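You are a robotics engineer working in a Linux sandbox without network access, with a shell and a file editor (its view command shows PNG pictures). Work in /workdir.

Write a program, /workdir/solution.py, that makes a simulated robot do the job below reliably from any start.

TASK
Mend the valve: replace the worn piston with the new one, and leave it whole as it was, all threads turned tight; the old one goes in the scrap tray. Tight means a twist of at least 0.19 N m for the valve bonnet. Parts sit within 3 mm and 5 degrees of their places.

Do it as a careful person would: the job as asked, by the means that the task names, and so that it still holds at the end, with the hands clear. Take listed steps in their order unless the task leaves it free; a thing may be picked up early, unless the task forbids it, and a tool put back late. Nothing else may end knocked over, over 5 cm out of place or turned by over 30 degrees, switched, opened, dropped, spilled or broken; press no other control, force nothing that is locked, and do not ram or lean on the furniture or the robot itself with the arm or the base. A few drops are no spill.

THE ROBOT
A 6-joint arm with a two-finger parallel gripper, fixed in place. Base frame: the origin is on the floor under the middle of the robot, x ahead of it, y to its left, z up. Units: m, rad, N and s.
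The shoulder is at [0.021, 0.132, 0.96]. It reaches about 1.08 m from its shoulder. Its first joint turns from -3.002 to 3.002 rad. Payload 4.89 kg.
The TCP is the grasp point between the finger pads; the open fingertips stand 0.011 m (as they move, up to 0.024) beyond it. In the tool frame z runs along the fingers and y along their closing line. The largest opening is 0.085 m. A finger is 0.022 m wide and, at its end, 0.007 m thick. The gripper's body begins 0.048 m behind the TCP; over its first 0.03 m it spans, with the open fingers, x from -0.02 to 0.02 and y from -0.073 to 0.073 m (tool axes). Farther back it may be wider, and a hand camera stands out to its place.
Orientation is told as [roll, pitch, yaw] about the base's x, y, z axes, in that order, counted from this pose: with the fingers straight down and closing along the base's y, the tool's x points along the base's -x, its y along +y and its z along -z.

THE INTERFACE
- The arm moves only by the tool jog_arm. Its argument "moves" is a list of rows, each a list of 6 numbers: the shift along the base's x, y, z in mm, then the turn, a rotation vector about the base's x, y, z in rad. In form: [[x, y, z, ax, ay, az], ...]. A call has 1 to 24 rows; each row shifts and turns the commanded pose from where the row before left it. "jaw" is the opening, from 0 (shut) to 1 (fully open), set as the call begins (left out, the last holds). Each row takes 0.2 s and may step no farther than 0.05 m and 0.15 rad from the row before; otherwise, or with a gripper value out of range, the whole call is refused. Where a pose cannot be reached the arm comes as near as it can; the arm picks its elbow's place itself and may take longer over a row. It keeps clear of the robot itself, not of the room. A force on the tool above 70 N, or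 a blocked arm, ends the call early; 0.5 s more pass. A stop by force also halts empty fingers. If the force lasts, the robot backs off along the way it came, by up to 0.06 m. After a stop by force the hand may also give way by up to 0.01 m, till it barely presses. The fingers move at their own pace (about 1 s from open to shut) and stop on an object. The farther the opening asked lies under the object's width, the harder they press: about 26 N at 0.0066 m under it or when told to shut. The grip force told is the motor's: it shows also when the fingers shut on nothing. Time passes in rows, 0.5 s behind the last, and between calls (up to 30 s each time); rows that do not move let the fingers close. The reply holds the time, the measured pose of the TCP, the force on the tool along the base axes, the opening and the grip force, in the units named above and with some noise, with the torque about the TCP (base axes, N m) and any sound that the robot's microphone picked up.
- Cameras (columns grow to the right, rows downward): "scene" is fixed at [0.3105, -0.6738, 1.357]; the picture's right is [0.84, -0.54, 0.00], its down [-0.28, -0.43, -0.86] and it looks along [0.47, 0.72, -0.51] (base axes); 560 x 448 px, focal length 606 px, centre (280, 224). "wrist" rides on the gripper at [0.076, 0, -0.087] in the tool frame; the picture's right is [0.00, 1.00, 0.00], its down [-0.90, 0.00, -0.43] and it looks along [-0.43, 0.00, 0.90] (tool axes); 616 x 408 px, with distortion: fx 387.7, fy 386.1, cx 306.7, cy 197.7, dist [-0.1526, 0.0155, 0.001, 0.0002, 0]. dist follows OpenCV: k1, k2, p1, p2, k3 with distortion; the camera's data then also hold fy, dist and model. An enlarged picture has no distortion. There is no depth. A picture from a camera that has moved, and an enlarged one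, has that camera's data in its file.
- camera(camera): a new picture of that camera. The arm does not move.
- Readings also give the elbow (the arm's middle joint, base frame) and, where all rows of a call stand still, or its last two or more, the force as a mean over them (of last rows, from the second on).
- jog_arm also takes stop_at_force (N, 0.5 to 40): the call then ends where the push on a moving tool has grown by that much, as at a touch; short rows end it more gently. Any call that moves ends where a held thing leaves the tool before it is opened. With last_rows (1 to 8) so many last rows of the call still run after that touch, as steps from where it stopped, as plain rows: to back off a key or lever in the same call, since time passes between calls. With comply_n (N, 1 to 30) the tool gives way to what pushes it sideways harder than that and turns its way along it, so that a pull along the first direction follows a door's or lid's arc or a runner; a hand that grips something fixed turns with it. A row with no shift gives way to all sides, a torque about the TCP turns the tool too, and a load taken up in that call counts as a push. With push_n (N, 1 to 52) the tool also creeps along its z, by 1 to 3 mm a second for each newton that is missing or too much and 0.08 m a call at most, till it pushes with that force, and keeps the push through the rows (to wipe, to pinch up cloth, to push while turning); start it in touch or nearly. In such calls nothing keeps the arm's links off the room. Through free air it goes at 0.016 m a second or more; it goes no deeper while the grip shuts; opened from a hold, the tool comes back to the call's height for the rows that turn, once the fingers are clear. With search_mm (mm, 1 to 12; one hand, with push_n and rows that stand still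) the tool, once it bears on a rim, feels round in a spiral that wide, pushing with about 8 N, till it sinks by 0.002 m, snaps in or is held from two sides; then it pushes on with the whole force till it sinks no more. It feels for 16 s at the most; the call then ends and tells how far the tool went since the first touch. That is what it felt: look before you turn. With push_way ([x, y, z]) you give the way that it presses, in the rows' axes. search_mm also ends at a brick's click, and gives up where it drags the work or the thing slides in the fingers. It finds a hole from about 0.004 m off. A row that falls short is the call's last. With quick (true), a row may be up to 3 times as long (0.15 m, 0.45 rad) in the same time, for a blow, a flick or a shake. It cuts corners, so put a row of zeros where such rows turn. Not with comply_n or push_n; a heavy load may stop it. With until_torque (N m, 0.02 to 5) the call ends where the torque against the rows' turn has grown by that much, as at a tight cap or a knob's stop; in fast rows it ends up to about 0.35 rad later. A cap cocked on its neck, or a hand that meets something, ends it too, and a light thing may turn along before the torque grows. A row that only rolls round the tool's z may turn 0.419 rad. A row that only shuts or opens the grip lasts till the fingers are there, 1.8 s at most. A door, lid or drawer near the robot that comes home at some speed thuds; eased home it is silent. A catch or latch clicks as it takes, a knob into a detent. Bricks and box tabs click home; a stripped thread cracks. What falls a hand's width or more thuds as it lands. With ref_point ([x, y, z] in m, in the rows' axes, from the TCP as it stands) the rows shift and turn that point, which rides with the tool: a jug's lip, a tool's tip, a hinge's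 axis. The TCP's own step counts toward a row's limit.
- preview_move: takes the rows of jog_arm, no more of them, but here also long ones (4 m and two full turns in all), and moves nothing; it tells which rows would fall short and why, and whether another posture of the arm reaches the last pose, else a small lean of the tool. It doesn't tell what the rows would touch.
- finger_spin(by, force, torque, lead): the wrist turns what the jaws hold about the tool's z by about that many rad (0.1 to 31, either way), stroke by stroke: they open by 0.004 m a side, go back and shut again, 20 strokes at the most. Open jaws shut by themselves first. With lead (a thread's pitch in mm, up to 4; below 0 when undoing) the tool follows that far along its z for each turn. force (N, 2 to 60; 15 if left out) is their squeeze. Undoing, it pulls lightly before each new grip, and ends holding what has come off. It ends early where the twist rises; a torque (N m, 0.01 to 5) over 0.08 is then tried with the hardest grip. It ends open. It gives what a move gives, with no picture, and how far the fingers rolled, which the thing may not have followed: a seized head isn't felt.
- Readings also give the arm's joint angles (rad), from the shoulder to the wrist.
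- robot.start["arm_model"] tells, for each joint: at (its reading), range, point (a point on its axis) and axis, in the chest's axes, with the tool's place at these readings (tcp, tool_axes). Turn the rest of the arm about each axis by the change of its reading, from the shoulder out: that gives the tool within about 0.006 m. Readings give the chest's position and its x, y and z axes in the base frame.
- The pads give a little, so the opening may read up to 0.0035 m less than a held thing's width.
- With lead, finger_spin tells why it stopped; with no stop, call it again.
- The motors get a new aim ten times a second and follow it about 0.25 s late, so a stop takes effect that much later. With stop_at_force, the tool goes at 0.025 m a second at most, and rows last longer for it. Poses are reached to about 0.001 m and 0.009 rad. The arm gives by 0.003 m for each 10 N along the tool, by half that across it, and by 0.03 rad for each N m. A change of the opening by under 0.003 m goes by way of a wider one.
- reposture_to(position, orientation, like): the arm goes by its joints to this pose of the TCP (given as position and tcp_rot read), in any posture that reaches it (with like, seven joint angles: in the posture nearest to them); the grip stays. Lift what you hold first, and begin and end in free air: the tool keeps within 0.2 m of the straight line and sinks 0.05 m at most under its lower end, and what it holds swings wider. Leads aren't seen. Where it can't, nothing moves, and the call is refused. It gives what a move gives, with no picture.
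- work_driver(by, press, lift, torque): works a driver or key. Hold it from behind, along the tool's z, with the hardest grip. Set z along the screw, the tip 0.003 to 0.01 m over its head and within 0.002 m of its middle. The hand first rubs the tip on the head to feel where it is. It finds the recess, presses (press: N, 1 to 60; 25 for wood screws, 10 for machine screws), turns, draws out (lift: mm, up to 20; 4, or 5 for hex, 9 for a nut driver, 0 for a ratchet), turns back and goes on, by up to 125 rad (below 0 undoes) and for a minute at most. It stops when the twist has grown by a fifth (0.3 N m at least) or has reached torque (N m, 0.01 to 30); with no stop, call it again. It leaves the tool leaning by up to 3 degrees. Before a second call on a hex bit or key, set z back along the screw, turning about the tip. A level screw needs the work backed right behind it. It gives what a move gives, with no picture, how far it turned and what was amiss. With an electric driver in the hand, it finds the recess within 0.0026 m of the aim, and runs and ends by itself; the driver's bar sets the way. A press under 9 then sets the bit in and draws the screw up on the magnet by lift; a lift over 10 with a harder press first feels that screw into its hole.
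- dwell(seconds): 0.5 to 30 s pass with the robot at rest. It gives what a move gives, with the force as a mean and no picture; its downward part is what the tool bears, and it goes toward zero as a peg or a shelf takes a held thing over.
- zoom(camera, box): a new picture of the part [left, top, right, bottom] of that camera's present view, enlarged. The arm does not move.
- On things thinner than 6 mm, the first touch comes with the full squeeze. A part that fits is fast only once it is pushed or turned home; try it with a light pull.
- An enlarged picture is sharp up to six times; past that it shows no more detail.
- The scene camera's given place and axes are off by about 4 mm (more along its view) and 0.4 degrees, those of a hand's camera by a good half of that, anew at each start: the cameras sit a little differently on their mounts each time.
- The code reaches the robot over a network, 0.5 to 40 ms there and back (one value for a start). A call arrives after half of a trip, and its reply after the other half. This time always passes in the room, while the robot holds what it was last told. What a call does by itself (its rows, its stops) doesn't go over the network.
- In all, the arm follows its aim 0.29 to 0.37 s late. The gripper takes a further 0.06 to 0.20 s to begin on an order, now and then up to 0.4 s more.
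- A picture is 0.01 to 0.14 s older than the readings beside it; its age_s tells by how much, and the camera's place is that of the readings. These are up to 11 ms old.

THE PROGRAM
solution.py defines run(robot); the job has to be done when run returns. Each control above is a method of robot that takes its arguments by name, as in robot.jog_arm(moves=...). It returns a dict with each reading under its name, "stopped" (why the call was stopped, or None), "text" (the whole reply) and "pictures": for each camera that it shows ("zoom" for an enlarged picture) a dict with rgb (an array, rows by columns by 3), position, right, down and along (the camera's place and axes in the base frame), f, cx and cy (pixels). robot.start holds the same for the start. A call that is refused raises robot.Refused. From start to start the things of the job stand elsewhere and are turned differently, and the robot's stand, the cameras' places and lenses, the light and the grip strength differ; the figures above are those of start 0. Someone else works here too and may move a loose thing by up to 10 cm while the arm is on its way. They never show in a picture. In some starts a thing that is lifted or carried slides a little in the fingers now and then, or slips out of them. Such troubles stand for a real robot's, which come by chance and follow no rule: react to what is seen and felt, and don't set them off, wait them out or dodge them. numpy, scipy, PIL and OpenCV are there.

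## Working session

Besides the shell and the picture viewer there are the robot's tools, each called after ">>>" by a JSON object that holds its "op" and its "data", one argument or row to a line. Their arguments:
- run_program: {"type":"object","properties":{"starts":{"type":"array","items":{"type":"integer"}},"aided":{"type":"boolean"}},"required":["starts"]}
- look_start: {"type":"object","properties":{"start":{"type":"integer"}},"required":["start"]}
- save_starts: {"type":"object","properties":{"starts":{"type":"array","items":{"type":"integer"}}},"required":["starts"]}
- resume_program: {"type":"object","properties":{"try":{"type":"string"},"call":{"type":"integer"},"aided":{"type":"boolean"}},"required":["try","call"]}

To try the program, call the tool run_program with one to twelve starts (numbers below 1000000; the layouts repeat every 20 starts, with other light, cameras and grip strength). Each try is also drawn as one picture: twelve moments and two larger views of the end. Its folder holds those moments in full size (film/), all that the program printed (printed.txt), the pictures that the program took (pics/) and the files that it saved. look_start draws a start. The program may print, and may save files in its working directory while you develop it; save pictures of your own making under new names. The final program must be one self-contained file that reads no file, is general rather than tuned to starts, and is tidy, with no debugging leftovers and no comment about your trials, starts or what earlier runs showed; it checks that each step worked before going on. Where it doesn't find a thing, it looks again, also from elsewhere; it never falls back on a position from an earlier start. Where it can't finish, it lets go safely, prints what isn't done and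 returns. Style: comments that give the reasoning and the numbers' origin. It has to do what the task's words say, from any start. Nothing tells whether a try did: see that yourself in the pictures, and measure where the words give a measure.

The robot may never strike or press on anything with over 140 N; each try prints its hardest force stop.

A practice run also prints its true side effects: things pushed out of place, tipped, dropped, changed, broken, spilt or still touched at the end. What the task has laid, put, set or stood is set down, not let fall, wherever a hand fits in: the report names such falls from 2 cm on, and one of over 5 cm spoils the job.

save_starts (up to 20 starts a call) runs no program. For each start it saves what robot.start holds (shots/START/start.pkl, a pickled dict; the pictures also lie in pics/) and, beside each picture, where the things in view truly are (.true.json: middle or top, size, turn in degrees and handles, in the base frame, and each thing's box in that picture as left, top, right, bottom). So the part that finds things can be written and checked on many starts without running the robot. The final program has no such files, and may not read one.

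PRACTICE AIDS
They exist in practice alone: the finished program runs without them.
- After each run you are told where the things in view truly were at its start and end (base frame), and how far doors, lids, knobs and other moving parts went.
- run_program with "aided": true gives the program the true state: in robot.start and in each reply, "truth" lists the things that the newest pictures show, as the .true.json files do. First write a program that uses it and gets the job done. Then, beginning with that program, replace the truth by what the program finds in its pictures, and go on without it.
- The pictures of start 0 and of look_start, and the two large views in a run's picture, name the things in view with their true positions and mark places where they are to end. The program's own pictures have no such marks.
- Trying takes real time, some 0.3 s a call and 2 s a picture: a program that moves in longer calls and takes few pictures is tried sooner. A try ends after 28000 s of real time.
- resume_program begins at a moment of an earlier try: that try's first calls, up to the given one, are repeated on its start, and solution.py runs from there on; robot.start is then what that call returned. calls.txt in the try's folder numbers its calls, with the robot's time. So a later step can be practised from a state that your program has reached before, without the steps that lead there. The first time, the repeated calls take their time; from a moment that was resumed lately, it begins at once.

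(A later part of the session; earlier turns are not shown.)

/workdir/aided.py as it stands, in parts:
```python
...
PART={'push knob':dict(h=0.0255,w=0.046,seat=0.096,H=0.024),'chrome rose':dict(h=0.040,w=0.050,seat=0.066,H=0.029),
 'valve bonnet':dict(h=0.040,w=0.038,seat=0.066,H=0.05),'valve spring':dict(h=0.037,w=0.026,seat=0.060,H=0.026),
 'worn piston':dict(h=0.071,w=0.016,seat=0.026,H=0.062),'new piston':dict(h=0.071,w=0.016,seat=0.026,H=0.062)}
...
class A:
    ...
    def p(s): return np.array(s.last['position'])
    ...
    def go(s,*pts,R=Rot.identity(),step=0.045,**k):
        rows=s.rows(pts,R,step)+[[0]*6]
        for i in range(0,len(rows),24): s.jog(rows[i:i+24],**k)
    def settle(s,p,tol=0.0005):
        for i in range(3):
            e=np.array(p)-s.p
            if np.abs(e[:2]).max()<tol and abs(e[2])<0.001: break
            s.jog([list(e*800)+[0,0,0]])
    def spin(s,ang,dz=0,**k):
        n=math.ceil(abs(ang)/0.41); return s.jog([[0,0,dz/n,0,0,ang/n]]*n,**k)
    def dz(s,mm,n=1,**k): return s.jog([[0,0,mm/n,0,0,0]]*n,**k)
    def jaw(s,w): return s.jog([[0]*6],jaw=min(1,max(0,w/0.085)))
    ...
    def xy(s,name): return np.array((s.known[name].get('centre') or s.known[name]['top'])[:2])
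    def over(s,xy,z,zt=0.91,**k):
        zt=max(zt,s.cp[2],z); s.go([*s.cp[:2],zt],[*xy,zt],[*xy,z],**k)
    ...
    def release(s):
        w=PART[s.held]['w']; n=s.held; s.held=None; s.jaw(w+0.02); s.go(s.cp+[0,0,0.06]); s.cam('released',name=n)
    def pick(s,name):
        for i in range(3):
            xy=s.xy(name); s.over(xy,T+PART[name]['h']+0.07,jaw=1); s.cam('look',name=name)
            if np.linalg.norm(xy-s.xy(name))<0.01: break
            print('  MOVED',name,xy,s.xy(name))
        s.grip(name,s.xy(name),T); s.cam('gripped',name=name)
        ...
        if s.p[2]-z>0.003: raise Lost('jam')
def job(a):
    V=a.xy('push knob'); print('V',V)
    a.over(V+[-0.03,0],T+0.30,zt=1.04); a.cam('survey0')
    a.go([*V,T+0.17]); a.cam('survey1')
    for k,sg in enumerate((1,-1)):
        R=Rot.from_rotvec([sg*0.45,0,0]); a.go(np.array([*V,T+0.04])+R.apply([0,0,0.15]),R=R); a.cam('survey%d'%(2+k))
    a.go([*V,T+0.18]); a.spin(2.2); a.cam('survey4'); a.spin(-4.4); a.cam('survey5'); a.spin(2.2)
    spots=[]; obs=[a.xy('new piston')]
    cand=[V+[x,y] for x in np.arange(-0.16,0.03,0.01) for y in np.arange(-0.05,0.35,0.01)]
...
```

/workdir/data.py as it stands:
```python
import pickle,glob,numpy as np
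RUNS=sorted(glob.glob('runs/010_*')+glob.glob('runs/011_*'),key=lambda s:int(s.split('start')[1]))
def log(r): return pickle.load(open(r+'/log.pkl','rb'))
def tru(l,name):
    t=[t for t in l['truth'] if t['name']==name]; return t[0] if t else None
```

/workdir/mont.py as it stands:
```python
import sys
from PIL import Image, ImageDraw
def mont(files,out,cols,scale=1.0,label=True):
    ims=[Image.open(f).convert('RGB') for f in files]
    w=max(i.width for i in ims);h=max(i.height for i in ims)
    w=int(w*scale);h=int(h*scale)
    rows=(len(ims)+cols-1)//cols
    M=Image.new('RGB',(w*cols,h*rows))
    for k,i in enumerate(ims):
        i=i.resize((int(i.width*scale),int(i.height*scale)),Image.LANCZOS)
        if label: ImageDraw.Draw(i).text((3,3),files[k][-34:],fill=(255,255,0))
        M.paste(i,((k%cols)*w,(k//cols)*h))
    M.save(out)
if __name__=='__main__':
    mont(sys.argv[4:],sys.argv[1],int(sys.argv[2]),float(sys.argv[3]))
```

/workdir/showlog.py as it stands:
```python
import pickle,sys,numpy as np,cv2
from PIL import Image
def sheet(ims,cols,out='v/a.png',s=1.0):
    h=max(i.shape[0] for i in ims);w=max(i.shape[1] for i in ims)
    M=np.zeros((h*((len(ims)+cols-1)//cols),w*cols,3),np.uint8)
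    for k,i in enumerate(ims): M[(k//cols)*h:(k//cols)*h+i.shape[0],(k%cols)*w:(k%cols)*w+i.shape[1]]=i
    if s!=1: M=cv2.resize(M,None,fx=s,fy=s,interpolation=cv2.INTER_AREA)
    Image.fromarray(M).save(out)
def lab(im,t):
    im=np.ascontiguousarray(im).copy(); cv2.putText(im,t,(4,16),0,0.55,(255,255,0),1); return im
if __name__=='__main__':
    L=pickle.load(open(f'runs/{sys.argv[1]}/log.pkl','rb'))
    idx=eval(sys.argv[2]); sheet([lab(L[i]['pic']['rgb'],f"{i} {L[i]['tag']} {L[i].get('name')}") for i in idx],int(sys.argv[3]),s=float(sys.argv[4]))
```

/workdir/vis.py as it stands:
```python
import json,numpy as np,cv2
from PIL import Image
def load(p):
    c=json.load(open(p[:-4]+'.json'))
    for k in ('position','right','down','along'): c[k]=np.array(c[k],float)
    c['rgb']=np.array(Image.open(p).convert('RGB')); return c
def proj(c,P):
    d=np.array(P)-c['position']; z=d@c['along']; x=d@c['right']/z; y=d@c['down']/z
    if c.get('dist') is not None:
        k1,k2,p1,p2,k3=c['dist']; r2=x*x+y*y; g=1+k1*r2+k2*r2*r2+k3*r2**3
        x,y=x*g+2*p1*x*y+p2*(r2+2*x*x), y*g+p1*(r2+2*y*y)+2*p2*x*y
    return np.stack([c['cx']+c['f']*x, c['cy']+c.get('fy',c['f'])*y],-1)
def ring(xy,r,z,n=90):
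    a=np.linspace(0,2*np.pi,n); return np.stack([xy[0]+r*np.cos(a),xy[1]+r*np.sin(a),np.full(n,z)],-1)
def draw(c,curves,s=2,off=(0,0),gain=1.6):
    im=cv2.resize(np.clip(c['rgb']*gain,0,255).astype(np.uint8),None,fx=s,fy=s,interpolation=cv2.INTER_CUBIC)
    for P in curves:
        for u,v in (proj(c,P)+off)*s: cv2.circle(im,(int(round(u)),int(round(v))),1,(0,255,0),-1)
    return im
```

View /workdir/v/a.png

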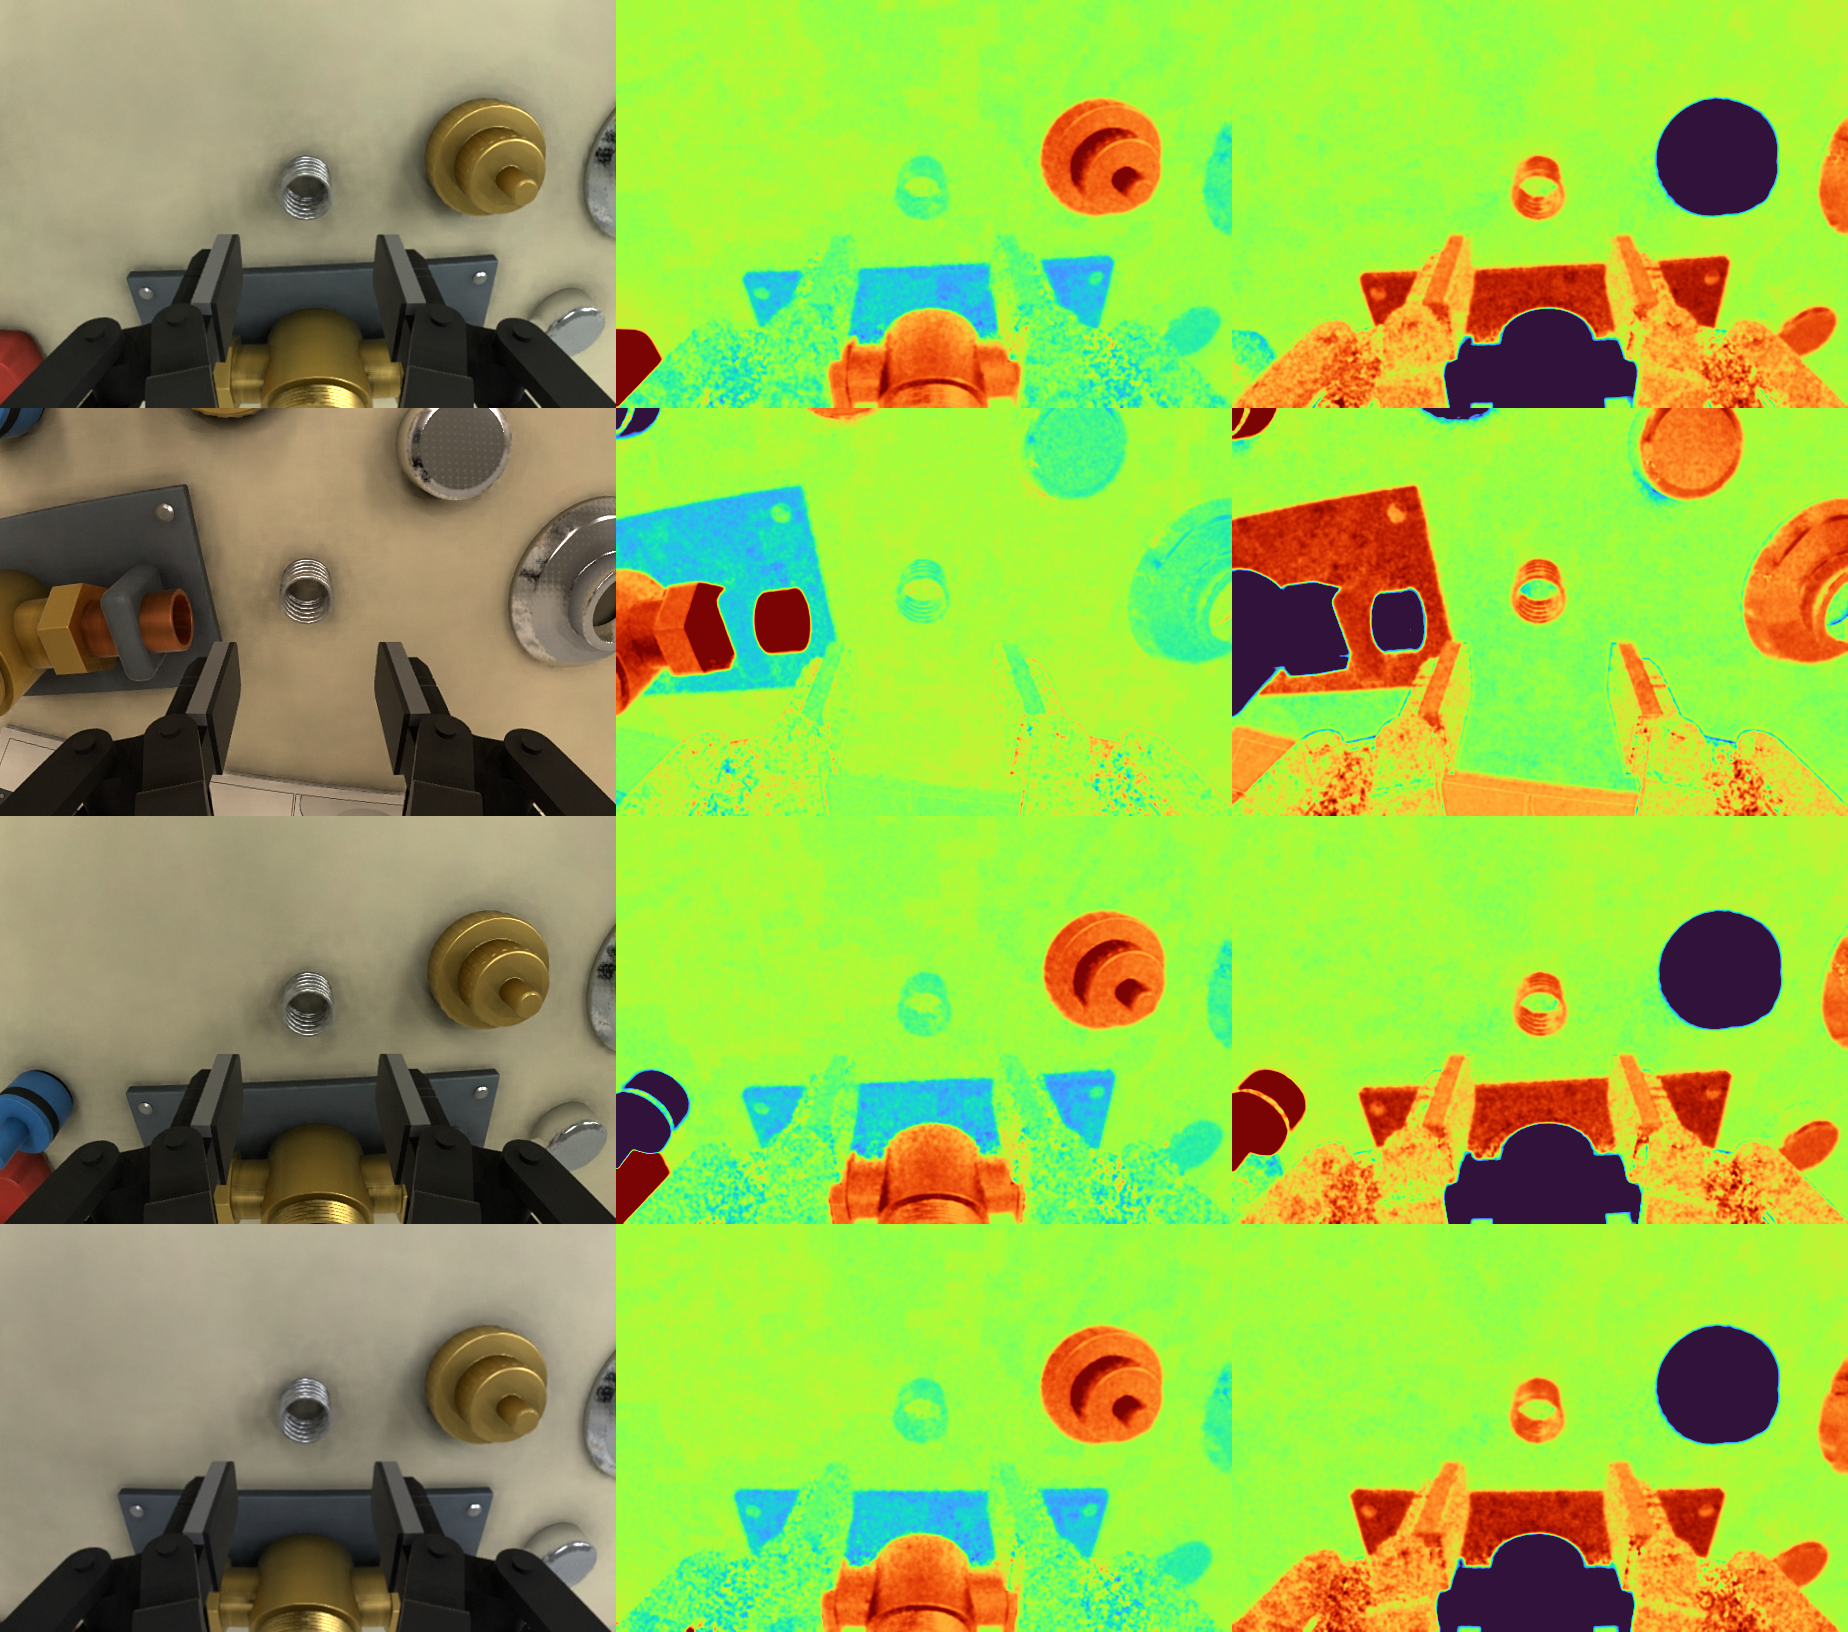

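```bash
cd /workdir && cat > t1.py <<'E'
from data import *
import cv2
from vis import proj
np.set_printoptions(precision=3,suppress=True,linewidth=200)
S={}
def samp(l,P,k,ref):
    c=l['pic']; I=np.log(cv2.GaussianBlur(c['rgb'].astype(np.float32),(0,0),1.0)+4)
    F=np.dstack([I[...,0]-I[...,1],I[...,2]-I[...,1],I[...,1]])
    uv=np.round(proj(c,np.array(P))).astype(int); ok=(uv[:,0]>=0)&(uv[:,0]<616)&(uv[:,1]>=0)&(uv[:,1]<408); uv=uv[ok]
    f=F[uv[:,1],uv[:,0]]
    if k: S.setdefault(k,[]).append(f-ref)
    return f
rng=np.random.default_rng(0)
def disc(xy,r0,r1,z,n=300):
    a=rng.uniform(0,6.283,n); r=np.sqrt(rng.uniform(r0*r0,r1*r1,n)); return np.c_[xy[0]+r*np.cos(a),xy[1]+r*np.sin(a),np.full(n,z)]
for r in RUNS:
    L=log(r); V=np.array(tru(L[0],'push knob')['centre'][:2])
    tp=disc(V+[-0.04,0.17],0,0.04,0.74)
    ref=np.median(samp(L[0],tp,None,0),0)
    print(r,ref)
    samp(L[0],disc(V+[0,0.2],0,0.07,0.74),'table',ref)
    for l in L:
        if l['tag']=='survey1': samp(l,np.vstack([disc(V+[-0.036,s*0.06],0,0.007,0.746) for s in (1,-1)]),'plate',ref); samp(l,np.vstack([disc(V+[-0.003,s*0.1],0,0.003,0.785) for s in (1,-1)]),'copper',ref)
        if l['tag']=='survey0': samp(l,disc(V+[0.2,0],0,0.02,0.78),'card',ref)
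        if l['tag']=='released' and l['name']:
            t=tru(l,l['name'])
            if not t or t['foot_top_z'][0]>0.75: continue
            c=t['centre'][:2]; z=t['foot_top_z'][0]
            if l['name']=='push knob': samp(l,disc(c,0,0.016,z+0.024),'knob',ref)
            if l['name']=='chrome rose': samp(l,disc(c,0.036,0.047,z+0.01),'rose',ref)
            if l['name']=='valve bonnet': samp(l,disc(c,0,0.024,z+0.016),'brass',ref)
            if l['name']=='worn piston': samp(l,disc(c,0,0.016,z+0.034),'worn',ref); samp(l,disc(c,0.034,0.04,z+0.0),'red',ref)
        if l['tag']=='look' and l['name']=='new piston':
            t=tru(l,l['name']); samp(l,disc(t['centre'],0,0.016,0.774),'blue',ref)
for k,v in S.items():
    m=np.array([np.median(x,0) for x in v if len(x)]); a=np.vstack(v)
    print(k,len(v),'med',np.median(a,0),'p5',np.percentile(a,5,0),'p95',np.percentile(a,95,0),'run min/max',m.min(0),m.max(0))
E
python t1.py
```

```text
runs/010_start1 [ 0.09  -0.238  4.913]
runs/010_start2 [ 0.116 -0.27   4.99 ]
runs/010_start3 [ 0.058 -0.212  5.061]
runs/011_start4 [ 0.026 -0.209  4.796]
runs/011_start5 [ 0.011 -0.174  4.921]
runs/010_start6 [ 0.102 -0.213  4.828]
runs/011_start7 [ 0.145 -0.282  4.76 ]
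runs/011_start8 [ 0.09  -0.267  4.803]
runs/011_start9 [ 0.083 -0.241  4.847]
runs/011_start10 [ 0.105 -0.29   4.549]
runs/011_start11 [ 0.051 -0.173  4.76 ]
runs/011_start12 [ 0.043 -0.22   4.667]
runs/011_start13 [ 0.048 -0.234  4.673]
runs/011_start14 [ 0.039 -0.146  4.945]
runs/011_start15 [ 0.135 -0.267  4.932]
runs/011_start16 [ 0.052 -0.212  4.956]
table 16 med [-0.001 -0.001  0.008] p5 [-0.009 -0.009 -0.027] p95 [0.007 0.008 0.067] run min/max [-0.004 -0.003 -0.008] [0.    0.002 0.037]
card 16 med [-0.022  0.113 -0.269] p5 [-0.057 -0.057 -1.217] p95 [ 0.055  0.145 -0.06 ] run min/max [-0.043  0.074 -0.798] [-0.014  0.14  -0.048]
plate 16 med [-0.12   0.217 -0.884] p5 [-0.14   0.202 -1.059] p95 [-0.091  0.232 -0.685] run min/max [-0.129  0.21  -1.003] [-0.107  0.222 -0.709]
copper 16 med [ 0.466 -0.367 -0.928] p5 [ 0.213 -0.482 -1.189] p95 [ 0.497 -0.129 -0.251] run min/max [ 0.43  -0.443 -1.089] [ 0.483 -0.271 -0.587]
knob 14 med [-0.053  0.145 -0.31 ] p5 [-0.081  0.129 -1.006] p95 [-0.04   0.189 -0.1  ] run min/max [-0.055  0.142 -0.423] [-0.041  0.148 -0.104]
rose 14 med [-0.052  0.145 -0.402] p5 [-0.077  0.003 -1.122] p95 [-0.001  0.201 -0.155] run min/max [-0.056  0.13  -0.557] [-0.042  0.154 -0.323]
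brass 13 med [ 0.151 -0.532 -0.791] p5 [ 0.134 -0.942 -1.152] p95 [ 0.266 -0.447 -0.506] run min/max [ 0.146 -0.629 -1.003] [ 0.166 -0.493 -0.669]
worn 12 med [ 0.125 -0.244 -0.861] p5 [ 0.105 -0.319 -1.216] p95 [ 0.18  -0.197 -0.608] run min/max [ 0.117 -0.281 -0.988] [ 0.139 -0.213 -0.727]
red 12 med [ 0.974  0.022 -1.565] p5 [ 0.206 -0.221 -2.019] p95 [ 1.127  0.085 -0.89 ] run min/max [ 0.893 -0.042 -1.731] [ 1.076  0.063 -1.437]
blue 12 med [-0.653  0.602 -0.761] p5 [-0.719  0.562 -1.112] p95 [-0.561  0.626 -0.534] run min/max [-0.691  0.59  -0.878] [-0.625  0.615 -0.644]
```

```bash
cd /workdir && python - <<'E'
from data import *
import cv2
from showlog import sheet,lab
L=log('runs/010_start2')
ims=[]
for i,box in ((13,(120,40,500,240)),(8,(0,60,380,260)),(16,(0,200,380,400)),(26,(110,20,490,220))):
    im=L[i]['pic']['rgb'][box[1]:box[3],box[0]:box[2]]
    ims.append(cv2.resize(np.clip(im*1.8,0,255).astype(np.uint8),None,fx=2.4,fy=2.4,interpolation=cv2.INTER_CUBIC))
sheet(ims,2)
E
```

```text
(no output)
```

View /workdir/v/a.png

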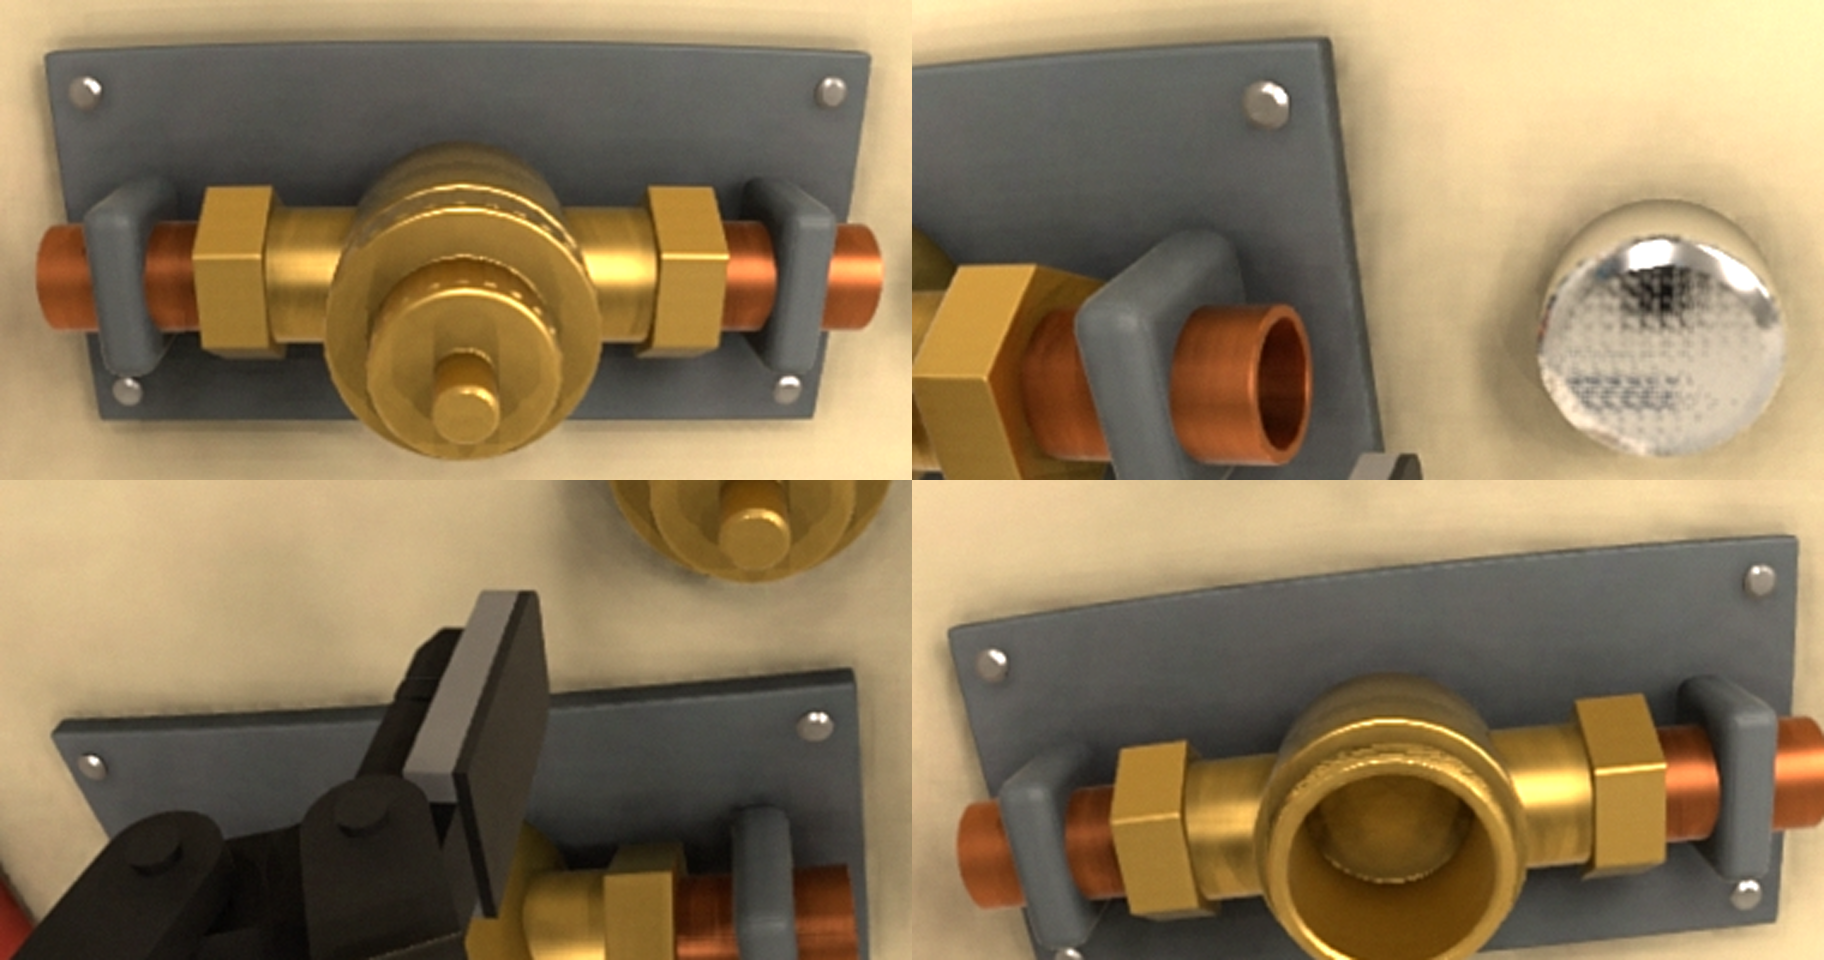

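```bash
cd /workdir && grep -n "camera" runs/010_start2/calls.txt | awk '{printf "%s | ", $0} END{print ""}' | cut -c1-2500; sed -n 128,140p runs/010_start2/calls.txt | cut -c1-200; cat last.sh
```

```text
2:2 3.5 s camera | 4:4 5.0 s camera | 6:6 6.8 s camera | 8:8 9.1 s camera | 11:11 12.7 s camera | 13:13 15.6 s camera | 21:21 24.7 s camera | 25:25 29.8 s camera | 29:29 35.4 s camera | 31:31 37.5 s camera | 36:36 43.0 s camera | 40:40 48.5 s camera | 44:44 54.0 s camera | 46:46 56.7 s camera | 67:67 101.8 s camera | 69:69 104.3 s camera | 73:73 109.8 s camera | 75:75 112.2 s camera | 79:79 116.0 s camera | 82:82 120.0 s camera | 86:86 125.5 s camera | 88:88 127.6 s camera | 93:93 132.4 s camera | 96:96 136.8 s camera | 98:98 138.2 s camera | 102:102 143.9 s camera | 104:104 146.4 s camera | 106:106 148.9 s camera | 111:111 154.3 s camera | 116:116 159.9 s camera | 120:120 167.0 s camera | 122:122 169.1 s camera | 126:126 173.0 s camera | 129:129 176.2 s camera | 133:133 182.1 s camera | 135:135 184.4 s camera | 142:142 190.9 s camera | 146:146 195.2 s camera | 168:168 237.4 s camera | 170:170 240.1 s camera | 174:174 244.6 s camera | 179:179 250.2 s camera | 183:183 257.5 s camera | 185:185 259.8 s camera | 191:191 266.3 s camera | 194:194 269.9 s camera | 198:198 275.1 s camera | 
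128 176.2 s jog_arm
129 176.2 s camera
130 179.5 s jog_arm
131 180.8 s jog_arm
132 182.0 s jog_arm
133 182.1 s camera
134 184.3 s jog_arm
135 184.4 s camera
136 185.7 s jog_arm
137 186.7 s jog_arm
138 187.6 s jog_arm
139 188.5 s jog_arm
140 189.4 s jog_arm
#!/bin/bash
d=$(ls -d /workdir/runs/* | tail -1); echo $d
cd $d/pics; python3 /workdir/mont.py /workdir/v/a.png ${1:-3} ${2:-1.0} $(ls *.png | grep -v ^000)
```

```bash
cd /workdir && python - <<'E'
from data import *
L=log('runs/010_start2')
k={}
for l in L[:28]:
    for t in l['truth']: k[t['name']]=t
src=open('aided.py').read().split('def job(a):')[0]
src+='KN='+repr(k)+'''
import sys
def f(*a): print(*a,file=OUT,flush=True)
OUT=open('exp.txt','w')
def st(a,tag,V,z):
    r=a.last; f('   ',tag,'t',r['t'],'d',np.round((a.p-[*V,z])*1000,1),'rot',r['tcp_rot'],'F',r['ft_force'],'o',r['opening'],r.get('heard'),'|',r['stopped'],[l for l in r['text'].split('\\n')[12:]])
def inhand(a):
    r=a.r.camera(camera='wrist'); t=[t for t in r['truth'] if t['name']==a.held]
    if t: f('    inhand',np.round((np.array(t[0]['centre'])-[0,0,PART[a.held]['H']/2]-a.p+[0,0,PART[a.held]['h']])*1000,1),t[0]['tilt'])
def raw(a,rows,**k):
    a.last=a.r.jog_arm(moves=rows,**k); a.cp=a.p.copy()
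def trial(a,V,clear,off,mode):
    P=PART[a.held]; z=T+P['seat']+P['h']; q=[V[0]+off[0]/1000,V[1]+off[1]/1000,z+clear]
    a.over(q[:2],q[2],zt=q[2]); a.settle(q); f(a.held,off,mode)
    n=min(24,math.ceil((clear+0.005)/0.003)); a.dz(-(clear+0.005)*1000,n,stop_at_force=5); st(a,'down',V,z)
    if a.p[2]-z>0.0015:
        if mode=='search': raw(a,[[0]*6]*2,push_n=10,search_mm=5); st(a,'search',V,z)
        else:
            for i in range(4):
                raw(a,[[0]*6]*4,push_n=8,comply_n=1); st(a,'comply',V,z)
                if a.p[2]-z<0.0015: break
    inhand(a)
    a.go([*a.cp[:2],z+clear],R=None,step=0.015); a.cp=a.p.copy(); a.cR=a.R
def run(robot):
    robot.start.setdefault('truth',[]); a=A(robot); a.known=KN; V=np.array([0.79,-0.1])
    f(robot.preview_move(moves=[[500,0,0,0,0,0]]))
    f(robot.preview_move(moves=[[10,0,0,0,0,0]]))
    for name,clear in (('new piston',0.052),('valve spring',0.034),('valve bonnet',0.028),('chrome rose',0.05),('push knob',0.02)):
        a.pick(name); a.over(V,0.91)
        for off,mode in (((1,0),'search'),((2,0),'search'),((0,3),'search'),((-4,0),'search'),((1.5,0),'comply'),((0,-2.5),'comply')):
            try: trial(a,V,clear,off,mode)
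            except Lost as e: f('lost',e); return
        P=PART[name]; z=T+P['seat']+P['h']
        trial(a,V,clear,(0,0),'search'); a.dz(-(clear+0.005)*1000,18,stop_at_force=8); st(a,'final',V,z); a.release()
        if name=='valve bonnet':
            a.go([*V,0.846],jaw=0.7)
            for i in range(5):
                a.jaw(0.05); a.spin(5.7 if i else 2.85); a.jaw(0)
                r=a.spin(-5.7,-5.7/math.pi,until_torque=0.2); st(a,'screw',V,z)
                if r['stopped']: break
            a.jaw(0.06); a.dz(60,2); a.spin(-a.last['tcp_rot'][2])
        w={'new piston':0,'valve spring':0.019,'valve bonnet':0,'chrome rose':0.040,'push knob':0}[name]; top={'new piston':0.088,'valve spring':0.086,'valve bonnet':0.110,'chrome rose':0.095,'push knob':0.12}[name]
        a.go([*V,T+top+0.035],jaw=w/0.085); a.jaw(w); a.dz(-20,10,stop_at_force=3); st(a,'top',V,T+top); a.dz(30,1)
'''
open('solution.py','w').write(src)
E
```

```text
(no output)
```

>>> {"op": "resume_program", "data": {
  "try": "010_start2",
  "call": 106,
  "aided": true
}}

```text
start 2: the program ran to its end; ended at 385 s after 144 calls; force stops 0; side effects: fv bonnet is still touched; picture: runs/012_start2/film.png
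truly, at the start (base frame, m): new piston middle [0.619, -0.257, 0.771], turned -77.0 degrees; chrome rose middle [0.79, -0.1, 0.821], turned -90.0 degrees; push knob middle [0.79, -0.1, 0.848], turned -90.0 degrees; scrap top [0.799, -0.346, 0.744], turned -92.0 degrees
truly, at the end (base frame, m): chrome rose middle [0.679, 0.11, 0.754], turned -90.0 degrees; valve bonnet middle [0.791, -0.1, 0.838], turned -34.0 degrees; push knob middle [0.79, 0.07, 0.752], turned -90.0 degrees; worn piston middle [0.799, -0.346, 0.775], turned -90.0 degrees; scrap top [0.799, -0.346, 0.744], turned -92.0 degrees; valve leaflet middle [1.02, -0.148, 0.873], turned -89.0 degrees; scrap tray middle [0.799, -0.346, 0.757], turned -92.0 degrees
   look new piston foot-tcp [  1.4   0.7 -69.7] tilt 0 t 150.7
grip new piston t 156.1 p [0.6187, -0.2565, 0.8114] [0.002, 0.002, 0.003] F [0.0, 0.3, 0.4] T [0.03, 0.0, -0.02] o 0.0156 g 26.0
   gripped new piston foot-tcp [ 0.3 -0.5 -0.4] tilt 0 t 156.1
   released new piston foot-tcp [  1.    0.1 -60.1] tilt 0 t 239.6
   look valve spring foot-tcp [ -0.8  -1.5 -69.3] tilt 0 t 246.6
grip valve spring t 250.5 p [0.68, -0.1001, 0.777] [0.0, 0.002, 0.003] F [0.9, 0.0, 0.4] T [0.02, 0.0, -0.04] o 0.0256 g 26.0
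   gripped valve spring foot-tcp [ 0.   0.1 -0. ] tilt 0 t 250.5
   released valve spring foot-tcp [  0.7  -0.2 -59.2] tilt 0 t 313.5
   look valve bonnet foot-tcp [ -0.2   0.2 -69.8] tilt 0 t 320.7
grip valve bonnet t 324.6 p [0.6697, -0.0086, 0.7792] [0.002, -0.004, -0.002] F [-0.3, -0.3, 1.5] T [-0.03, -0.02, -0.04] o 0.0383 g 25.7
   gripped valve bonnet foot-tcp [ 0.3 -0.4  0.8] tilt 0 t 324.6
LOST valve bonnet t 384.8 p [0.7914, -0.1001, 0.871] [0.0, 0.012, 0.016] F [-0.3, -1.2, -2.0] T [0.0, 0.0, 0.04] o 0.0119 g 26.4
```

```bash
cd /workdir && cut -c1-330 runs/012_start2/exp.txt | sed 's/the commanded pose is now the measured one/CMD=M/; s/the push on the tool grew by as much as was asked/ASKED/g' | sed "s/\['chest.*\]\]'\]//" | cut -c1-260
```

```text
{'stopped': None, 'text': 'would fall short: row 1 (row 1: joint 3 at its end (1 is at the shoulder); short by 0.184 m and 0.0 rad; no clear posture reaches the last pose from here)', 'would fall short': 'row 1 (row 1: joint 3 at its end (1 is at the shoulder)
{'stopped': None, 'text': 'every row is in reach', 'every row is in reach': '', 'truth': [{'name': 'new piston', 'centre': [0.619, -0.257, 0.771], 'size': [0.042, 0.042, 0.062], 'yaw': -77.0, 'tilt': 0, 'foot_top_z': [0.74, 0.802]}, {'name': 'valve spring', 'c
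new piston (1, 0) search
    down t 162.8 d [ 0.9 -0.5 40.4] rot [0.004, 0.004, 0.003] F [-1.3, 1.0, 1.1] o 0.0156 None | stopped in row 6: the force on the tool changed by as much as was asked; the commanded pose now lies on the row's line, as far along as the tool got ["stopped in r
    search t 167.3 d [ 0.1 -0.5  0.5] rot [-0.003, 0.003, 0.003] F [-1.3, 0.3, 0.9] o 0.0156 None | stopped in row 2: it sank and bears again, or is held from two sides; CMD=M ['chest position: [0.0001, 0.0001, 0.96]', 'chest axes: [[1.0, 0.0, 0.0], [0.0, 1.0,
    inhand [ 0.9 -0.5 -0.5] 0
new piston (2, 0) search
    down t 172.1 d [ 2.3  0.1 41.4] rot [-0.004, 0.007, 0.003] F [-1.1, 0.4, 0.8] o 0.0156 None | stopped in row 6: the force on the tool changed by as much as was asked; the commanded pose now lies on the row's line, as far along as the tool got ["stopped in 
    search t 177.2 d [ 0.3 -0.1  0.7] rot [0.004, 0.004, 0.004] F [-0.7, 0.2, 1.0] o 0.0156 None | stopped in row 2: it sank and bears again, or is held from two sides; CMD=M ['chest position: [0.0001, 0.0001, 0.96]', 'chest axes: [[1.0, 0.0, 0.0], [0.0, 1.0, 
    inhand [-0.3  0.1 -0.7] 1
new piston (0, 3) search
    down t 182.1 d [ 0.4  1.9 40.6] rot [-0.004, 0.004, 0.004] F [-0.2, -2.0, 0.4] o 0.0156 None | stopped in row 7: the force on the tool changed by as much as was asked; the commanded pose now lies on the row's line, as far along as the tool got ["stopped in
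    search t 186.8 d [-0.4  0.2  0.4] rot [0.014, -0.007, 0.003] F [0.0, -0.4, 1.1] o 0.0156 None | stopped in row 2: it sank and bears again, or is held from two sides; CMD=M ['chest position: [0.0001, 0.0001, 0.96]', 'chest axes: [[1.0, 0.0, 0.0], [0.0, 1.0,
    inhand [ 0.4  0.8 -0.4] 0
new piston (-4, 0) search
    down t 194.0 d [-3.5 -1.  44.4] rot [-0.002, -0.005, 0.003] F [1.7, 0.1, 0.3] o 0.0156 None | stopped in row 5: the force on the tool changed by as much as was asked; the commanded pose now lies on the row's line, as far along as the tool got ["stopped in 
    search t 199.5 d [-0.8 -0.1  0.1] rot [0.001, 0.012, -0.003] F [1.2, -0.2, 0.6] o 0.0156 None | stopped in row 2: it sank and bears again, or is held from two sides; CMD=M ['chest position: [0.0001, 0.0001, 0.96]', 'chest axes: [[1.0, 0.0, 0.0], [0.0, 1.0,
    inhand [-0.2  0.1 -0.1] 0
new piston (1.5, 0) comply
    down t 207.0 d [ 0.5  0.1 40.4] rot [-0.002, 0.0, -0.003] F [-1.1, 1.1, 0.6] o 0.0156 None | stopped in row 7: the force on the tool changed by as much as was asked; the commanded pose now lies on the row's line, as far along as the tool got ["stopped in r
    comply t 208.5 d [-0.2 -0.5 39.4] rot [0.0, 0.0, -0.003] F [-2.8, 0.2, 5.1] o 0.0156 None | None 
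    comply t 209.9 d [-0.6 -0.3 24.7] rot [0.0, 0.0, -0.003] F [0.6, 0.9, 0.0] o 0.0156 None | None 
    comply t 211.4 d [-0.1 -0.1 10.8] rot [0.0, 0.0, -0.003] F [0.1, -0.5, -0.5] o 0.0156 None | None 
    comply t 212.9 d [ 0.1 -0.2  0.2] rot [0.0, 0.0, -0.003] F [-0.2, -0.2, 4.9] o 0.0156 None | None 
    inhand [ 0.9  0.2 -0.2] 0
new piston (0, -2.5) comply
    down t 217.4 d [ 0.1 -2.3 43. ] rot [0.0, 0.0, 0.005] F [0.5, -0.1, -0.7] o 0.0156 None | stopped in row 5: the force on the tool changed by as much as was asked; the commanded pose now lies on the row's line, as far along as the tool got ["stopped in row 
    comply t 218.9 d [ 0.  -0.7 39.8] rot [0.001, -0.002, 0.005] F [-2.0, 3.8, 7.9] o 0.0156 None | None 
    comply t 220.4 d [-1.1 -0.6 31.3] rot [0.0, 0.0, 0.005] F [0.5, 0.0, -1.4] o 0.0156 None | None 
    comply t 221.9 d [-1.1 -0.6 17.7] rot [0.0, 0.0, 0.005] F [-0.9, 0.5, -0.6] o 0.0156 None | None 
    comply t 223.3 d [-1.1 -0.6  4.7] rot [0.0, 0.0, 0.005] F [0.1, 0.4, -0.3] o 0.0156 None | None 
    inhand [ 1.1 -0.4  0.3] 0
new piston (0, 0) search
    down t 230.9 d [0.2 0.  0.2] rot [0.0, -0.002, -0.003] F [-0.5, 0.7, 0.7] o 0.0156 None | stopped in row 19: the force on the tool changed by as much as was asked; the commanded pose now lies on the row's line, as far along as the tool got ["stopped in row
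    inhand [ 0.8  0.  -0.2] 0
    final t 237.0 d [0.2 0.  0. ] rot [-0.002, -0.002, -0.003] F [0.5, 0.1, 0.1] o 0.0156 None | stopped in row 18: the force on the tool changed by as much as was asked; the commanded pose now lies on the row's line, as far along as the tool got ["stopped in 
    top t 243.7 d [ 0.   0.5 23.8] rot [0.0, -0.002, 0.005] F [0.0, 0.1, 0.8] o 0.0 None | stopped in row 8: the force on the tool changed by as much as was asked; the commanded pose now lies on the row's line, as far along as the tool got ["stopped in row 8: 
valve spring (1, 0) search
    down t 257.1 d [ 1.1 -0.1 -0.2] rot [0.0, 0.002, 0.003] F [-0.9, 0.7, 0.7] o 0.0256 None | stopped in row 13: the force on the tool changed by as much as was asked; the commanded pose now lies on the row's line, as far along as the tool got ["stopped in ro
    inhand [-0.1  0.1  0.2] 0
valve spring (2, 0) search
    down t 263.2 d [ 2.1 -0.5 -0.2] rot [0.002, -0.003, -0.003] F [0.3, -1.2, 1.2] o 0.0256 None | stopped in row 13: the force on the tool changed by as much as was asked; the commanded pose now lies on the row's line, as far along as the tool got ["stopped i
    inhand [-0.1  0.5  0.2] 0
valve spring (0, 3) search
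    down t 269.3 d [-0.4  3.  27.7] rot [0.002, -0.003, -0.003] F [-0.8, -0.5, -1.3] o 0.0256 None | stopped in row 5: the force on the tool changed by as much as was asked; the commanded pose now lies on the row's line, as far along as the tool got ["stopped 
    search t 279.2 d [ 2.8 -2.2 -0.3] rot [0.01, 0.009, 0.0] F [-1.5, 1.1, 1.9] o 0.0256 None | stopped in row 2: it sank and bears again, or is held from two sides; CMD=M ['chest position: [-0.0, 0.0001, 0.96]', 'chest axes: [[1.0, -0.0001, 0.0001], [0.0001, 
    inhand [-0.8  0.2  0.3] 1
valve spring (-4, 0) search
    down t 286.2 d [-3.2  0.3 -0.3] rot [0.0, -0.002, 0.0] F [2.2, -0.2, 0.3] o 0.0256 None | stopped in row 13: the force on the tool changed by as much as was asked; the commanded pose now lies on the row's line, as far along as the tool got ["stopped in row
    inhand [ 0.2 -0.3  0.3] 2
valve spring (1.5, 0) comply
    down t 292.5 d [ 1.9  0.  -0.9] rot [-0.002, -0.002, 0.0] F [0.8, 0.5, -0.6] o 0.0256 None | stopped in row 13: the force on the tool changed by as much as was asked; the commanded pose now lies on the row's line, as far along as the tool got ["stopped in 
    inhand [0.1 0.  0.9] 0
valve spring (0, -2.5) comply
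    down t 298.6 d [ 0.3 -2.5 -0.8] rot [-0.005, 0.005, -0.002] F [0.5, 0.3, 0.0] o 0.0256 None | stopped in row 13: the force on the tool changed by as much as was asked; the commanded pose now lies on the row's line, as far along as the tool got ["stopped in
    inhand [-0.3 -0.5  0.8] 0
valve spring (0, 0) search
    down t 304.9 d [ 0.4 -0.5 -1. ] rot [-0.002, -0.002, 0.0] F [-0.2, 0.3, 0.7] o 0.0256 None | stopped in row 13: the force on the tool changed by as much as was asked; the commanded pose now lies on the row's line, as far along as the tool got ["stopped in 
    inhand [-0.4  0.5  1. ] 0
    final t 310.9 d [ 0.5 -0.2 -1. ] rot [-0.002, -0.003, 0.0] F [0.0, -0.5, 0.4] o 0.0256 None | stopped in row 18: the force on the tool changed by as much as was asked; the commanded pose now lies on the row's line, as far along as the tool got ["stopped in
    top t 317.5 d [-0.5  0.2 24.2] rot [0.0, -0.002, -0.002] F [0.1, -1.0, 0.4] o 0.018 None | stopped in row 8: the force on the tool changed by as much as was asked; the commanded pose now lies on the row's line, as far along as the tool got ["stopped in row
valve bonnet (1, 0) search
    down t 331.1 d [ 0.5  0.  -0.3] rot [0.002, -0.002, -0.002] F [-3.7, -1.0, -2.1] o 0.0383 None | stopped in row 11: the force on the tool changed by as much as was asked; the commanded pose now lies on the row's line, as far along as the tool got ["stopped
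    inhand [-0.5  0.   0.3] 0
valve bonnet (2, 0) search
    down t 336.4 d [2.2 0.  3.9] rot [-0.002, 0.005, 0.007] F [-0.4, -0.1, -1.9] o 0.0383 None | stopped in row 10: the force on the tool changed by as much as was asked; the commanded pose now lies on the row's line, as far along as the tool got ["stopped in 
    search t 343.8 d [0.7 0.1 2.4] rot [-0.002, -0.009, 0.016] F [1.0, 0.3, -2.3] o 0.0383 None | stopped in row 2: it sank and bears again, or is held from two sides; CMD=M ['chest position: [0.0002, 0.0001, 0.96]', 'chest axes: [[1.0, 0.0, -0.0001], [0.0, 1.
    inhand [-0.7 -0.1 -2.4] 0
valve bonnet (0, 3) search
    down t 351.6 d [-0.3  1.4  8.8] rot [-0.005, 0.002, -0.002] F [-0.6, 0.1, -1.6] o 0.0373 None | stopped in row 9: the force on the tool changed by as much as was asked; the commanded pose now lies on the row's line, as far along as the tool got ["stopped i
    search t 358.8 d [0.9 0.  4.4] rot [0.002, 0.007, 0.009] F [-0.6, 0.1, 0.2] o 0.0373 None | stopped in row 2: it sank and bears again, or is held from two sides; CMD=M ['chest position: [0.0001, 0.0001, 0.96]', 'chest axes: [[1.0, 0.0, 0.0], [0.0, 1.0, 0.0
    inhand [-0.9  0.  -4.4] 0
valve bonnet (-4, 0) search
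    down t 365.6 d [-3.3 -0.2 20.8] rot [0.003, 0.002, 0.0] F [-0.2, -0.4, -1.7] o 0.0369 None | stopped in row 5: the force on the tool changed by as much as was asked; the commanded pose now lies on the row's line, as far along as the tool got ["stopped in r
    search t 383.6 d [ 0.2  0.  18.5] rot [0.0, 0.012, 0.014] F [-6.3, 1.0, 3.1] o 0.0119 None | None 
    inhand [ -0.2   0.  -18.5] 0
lost valve bonnet
```

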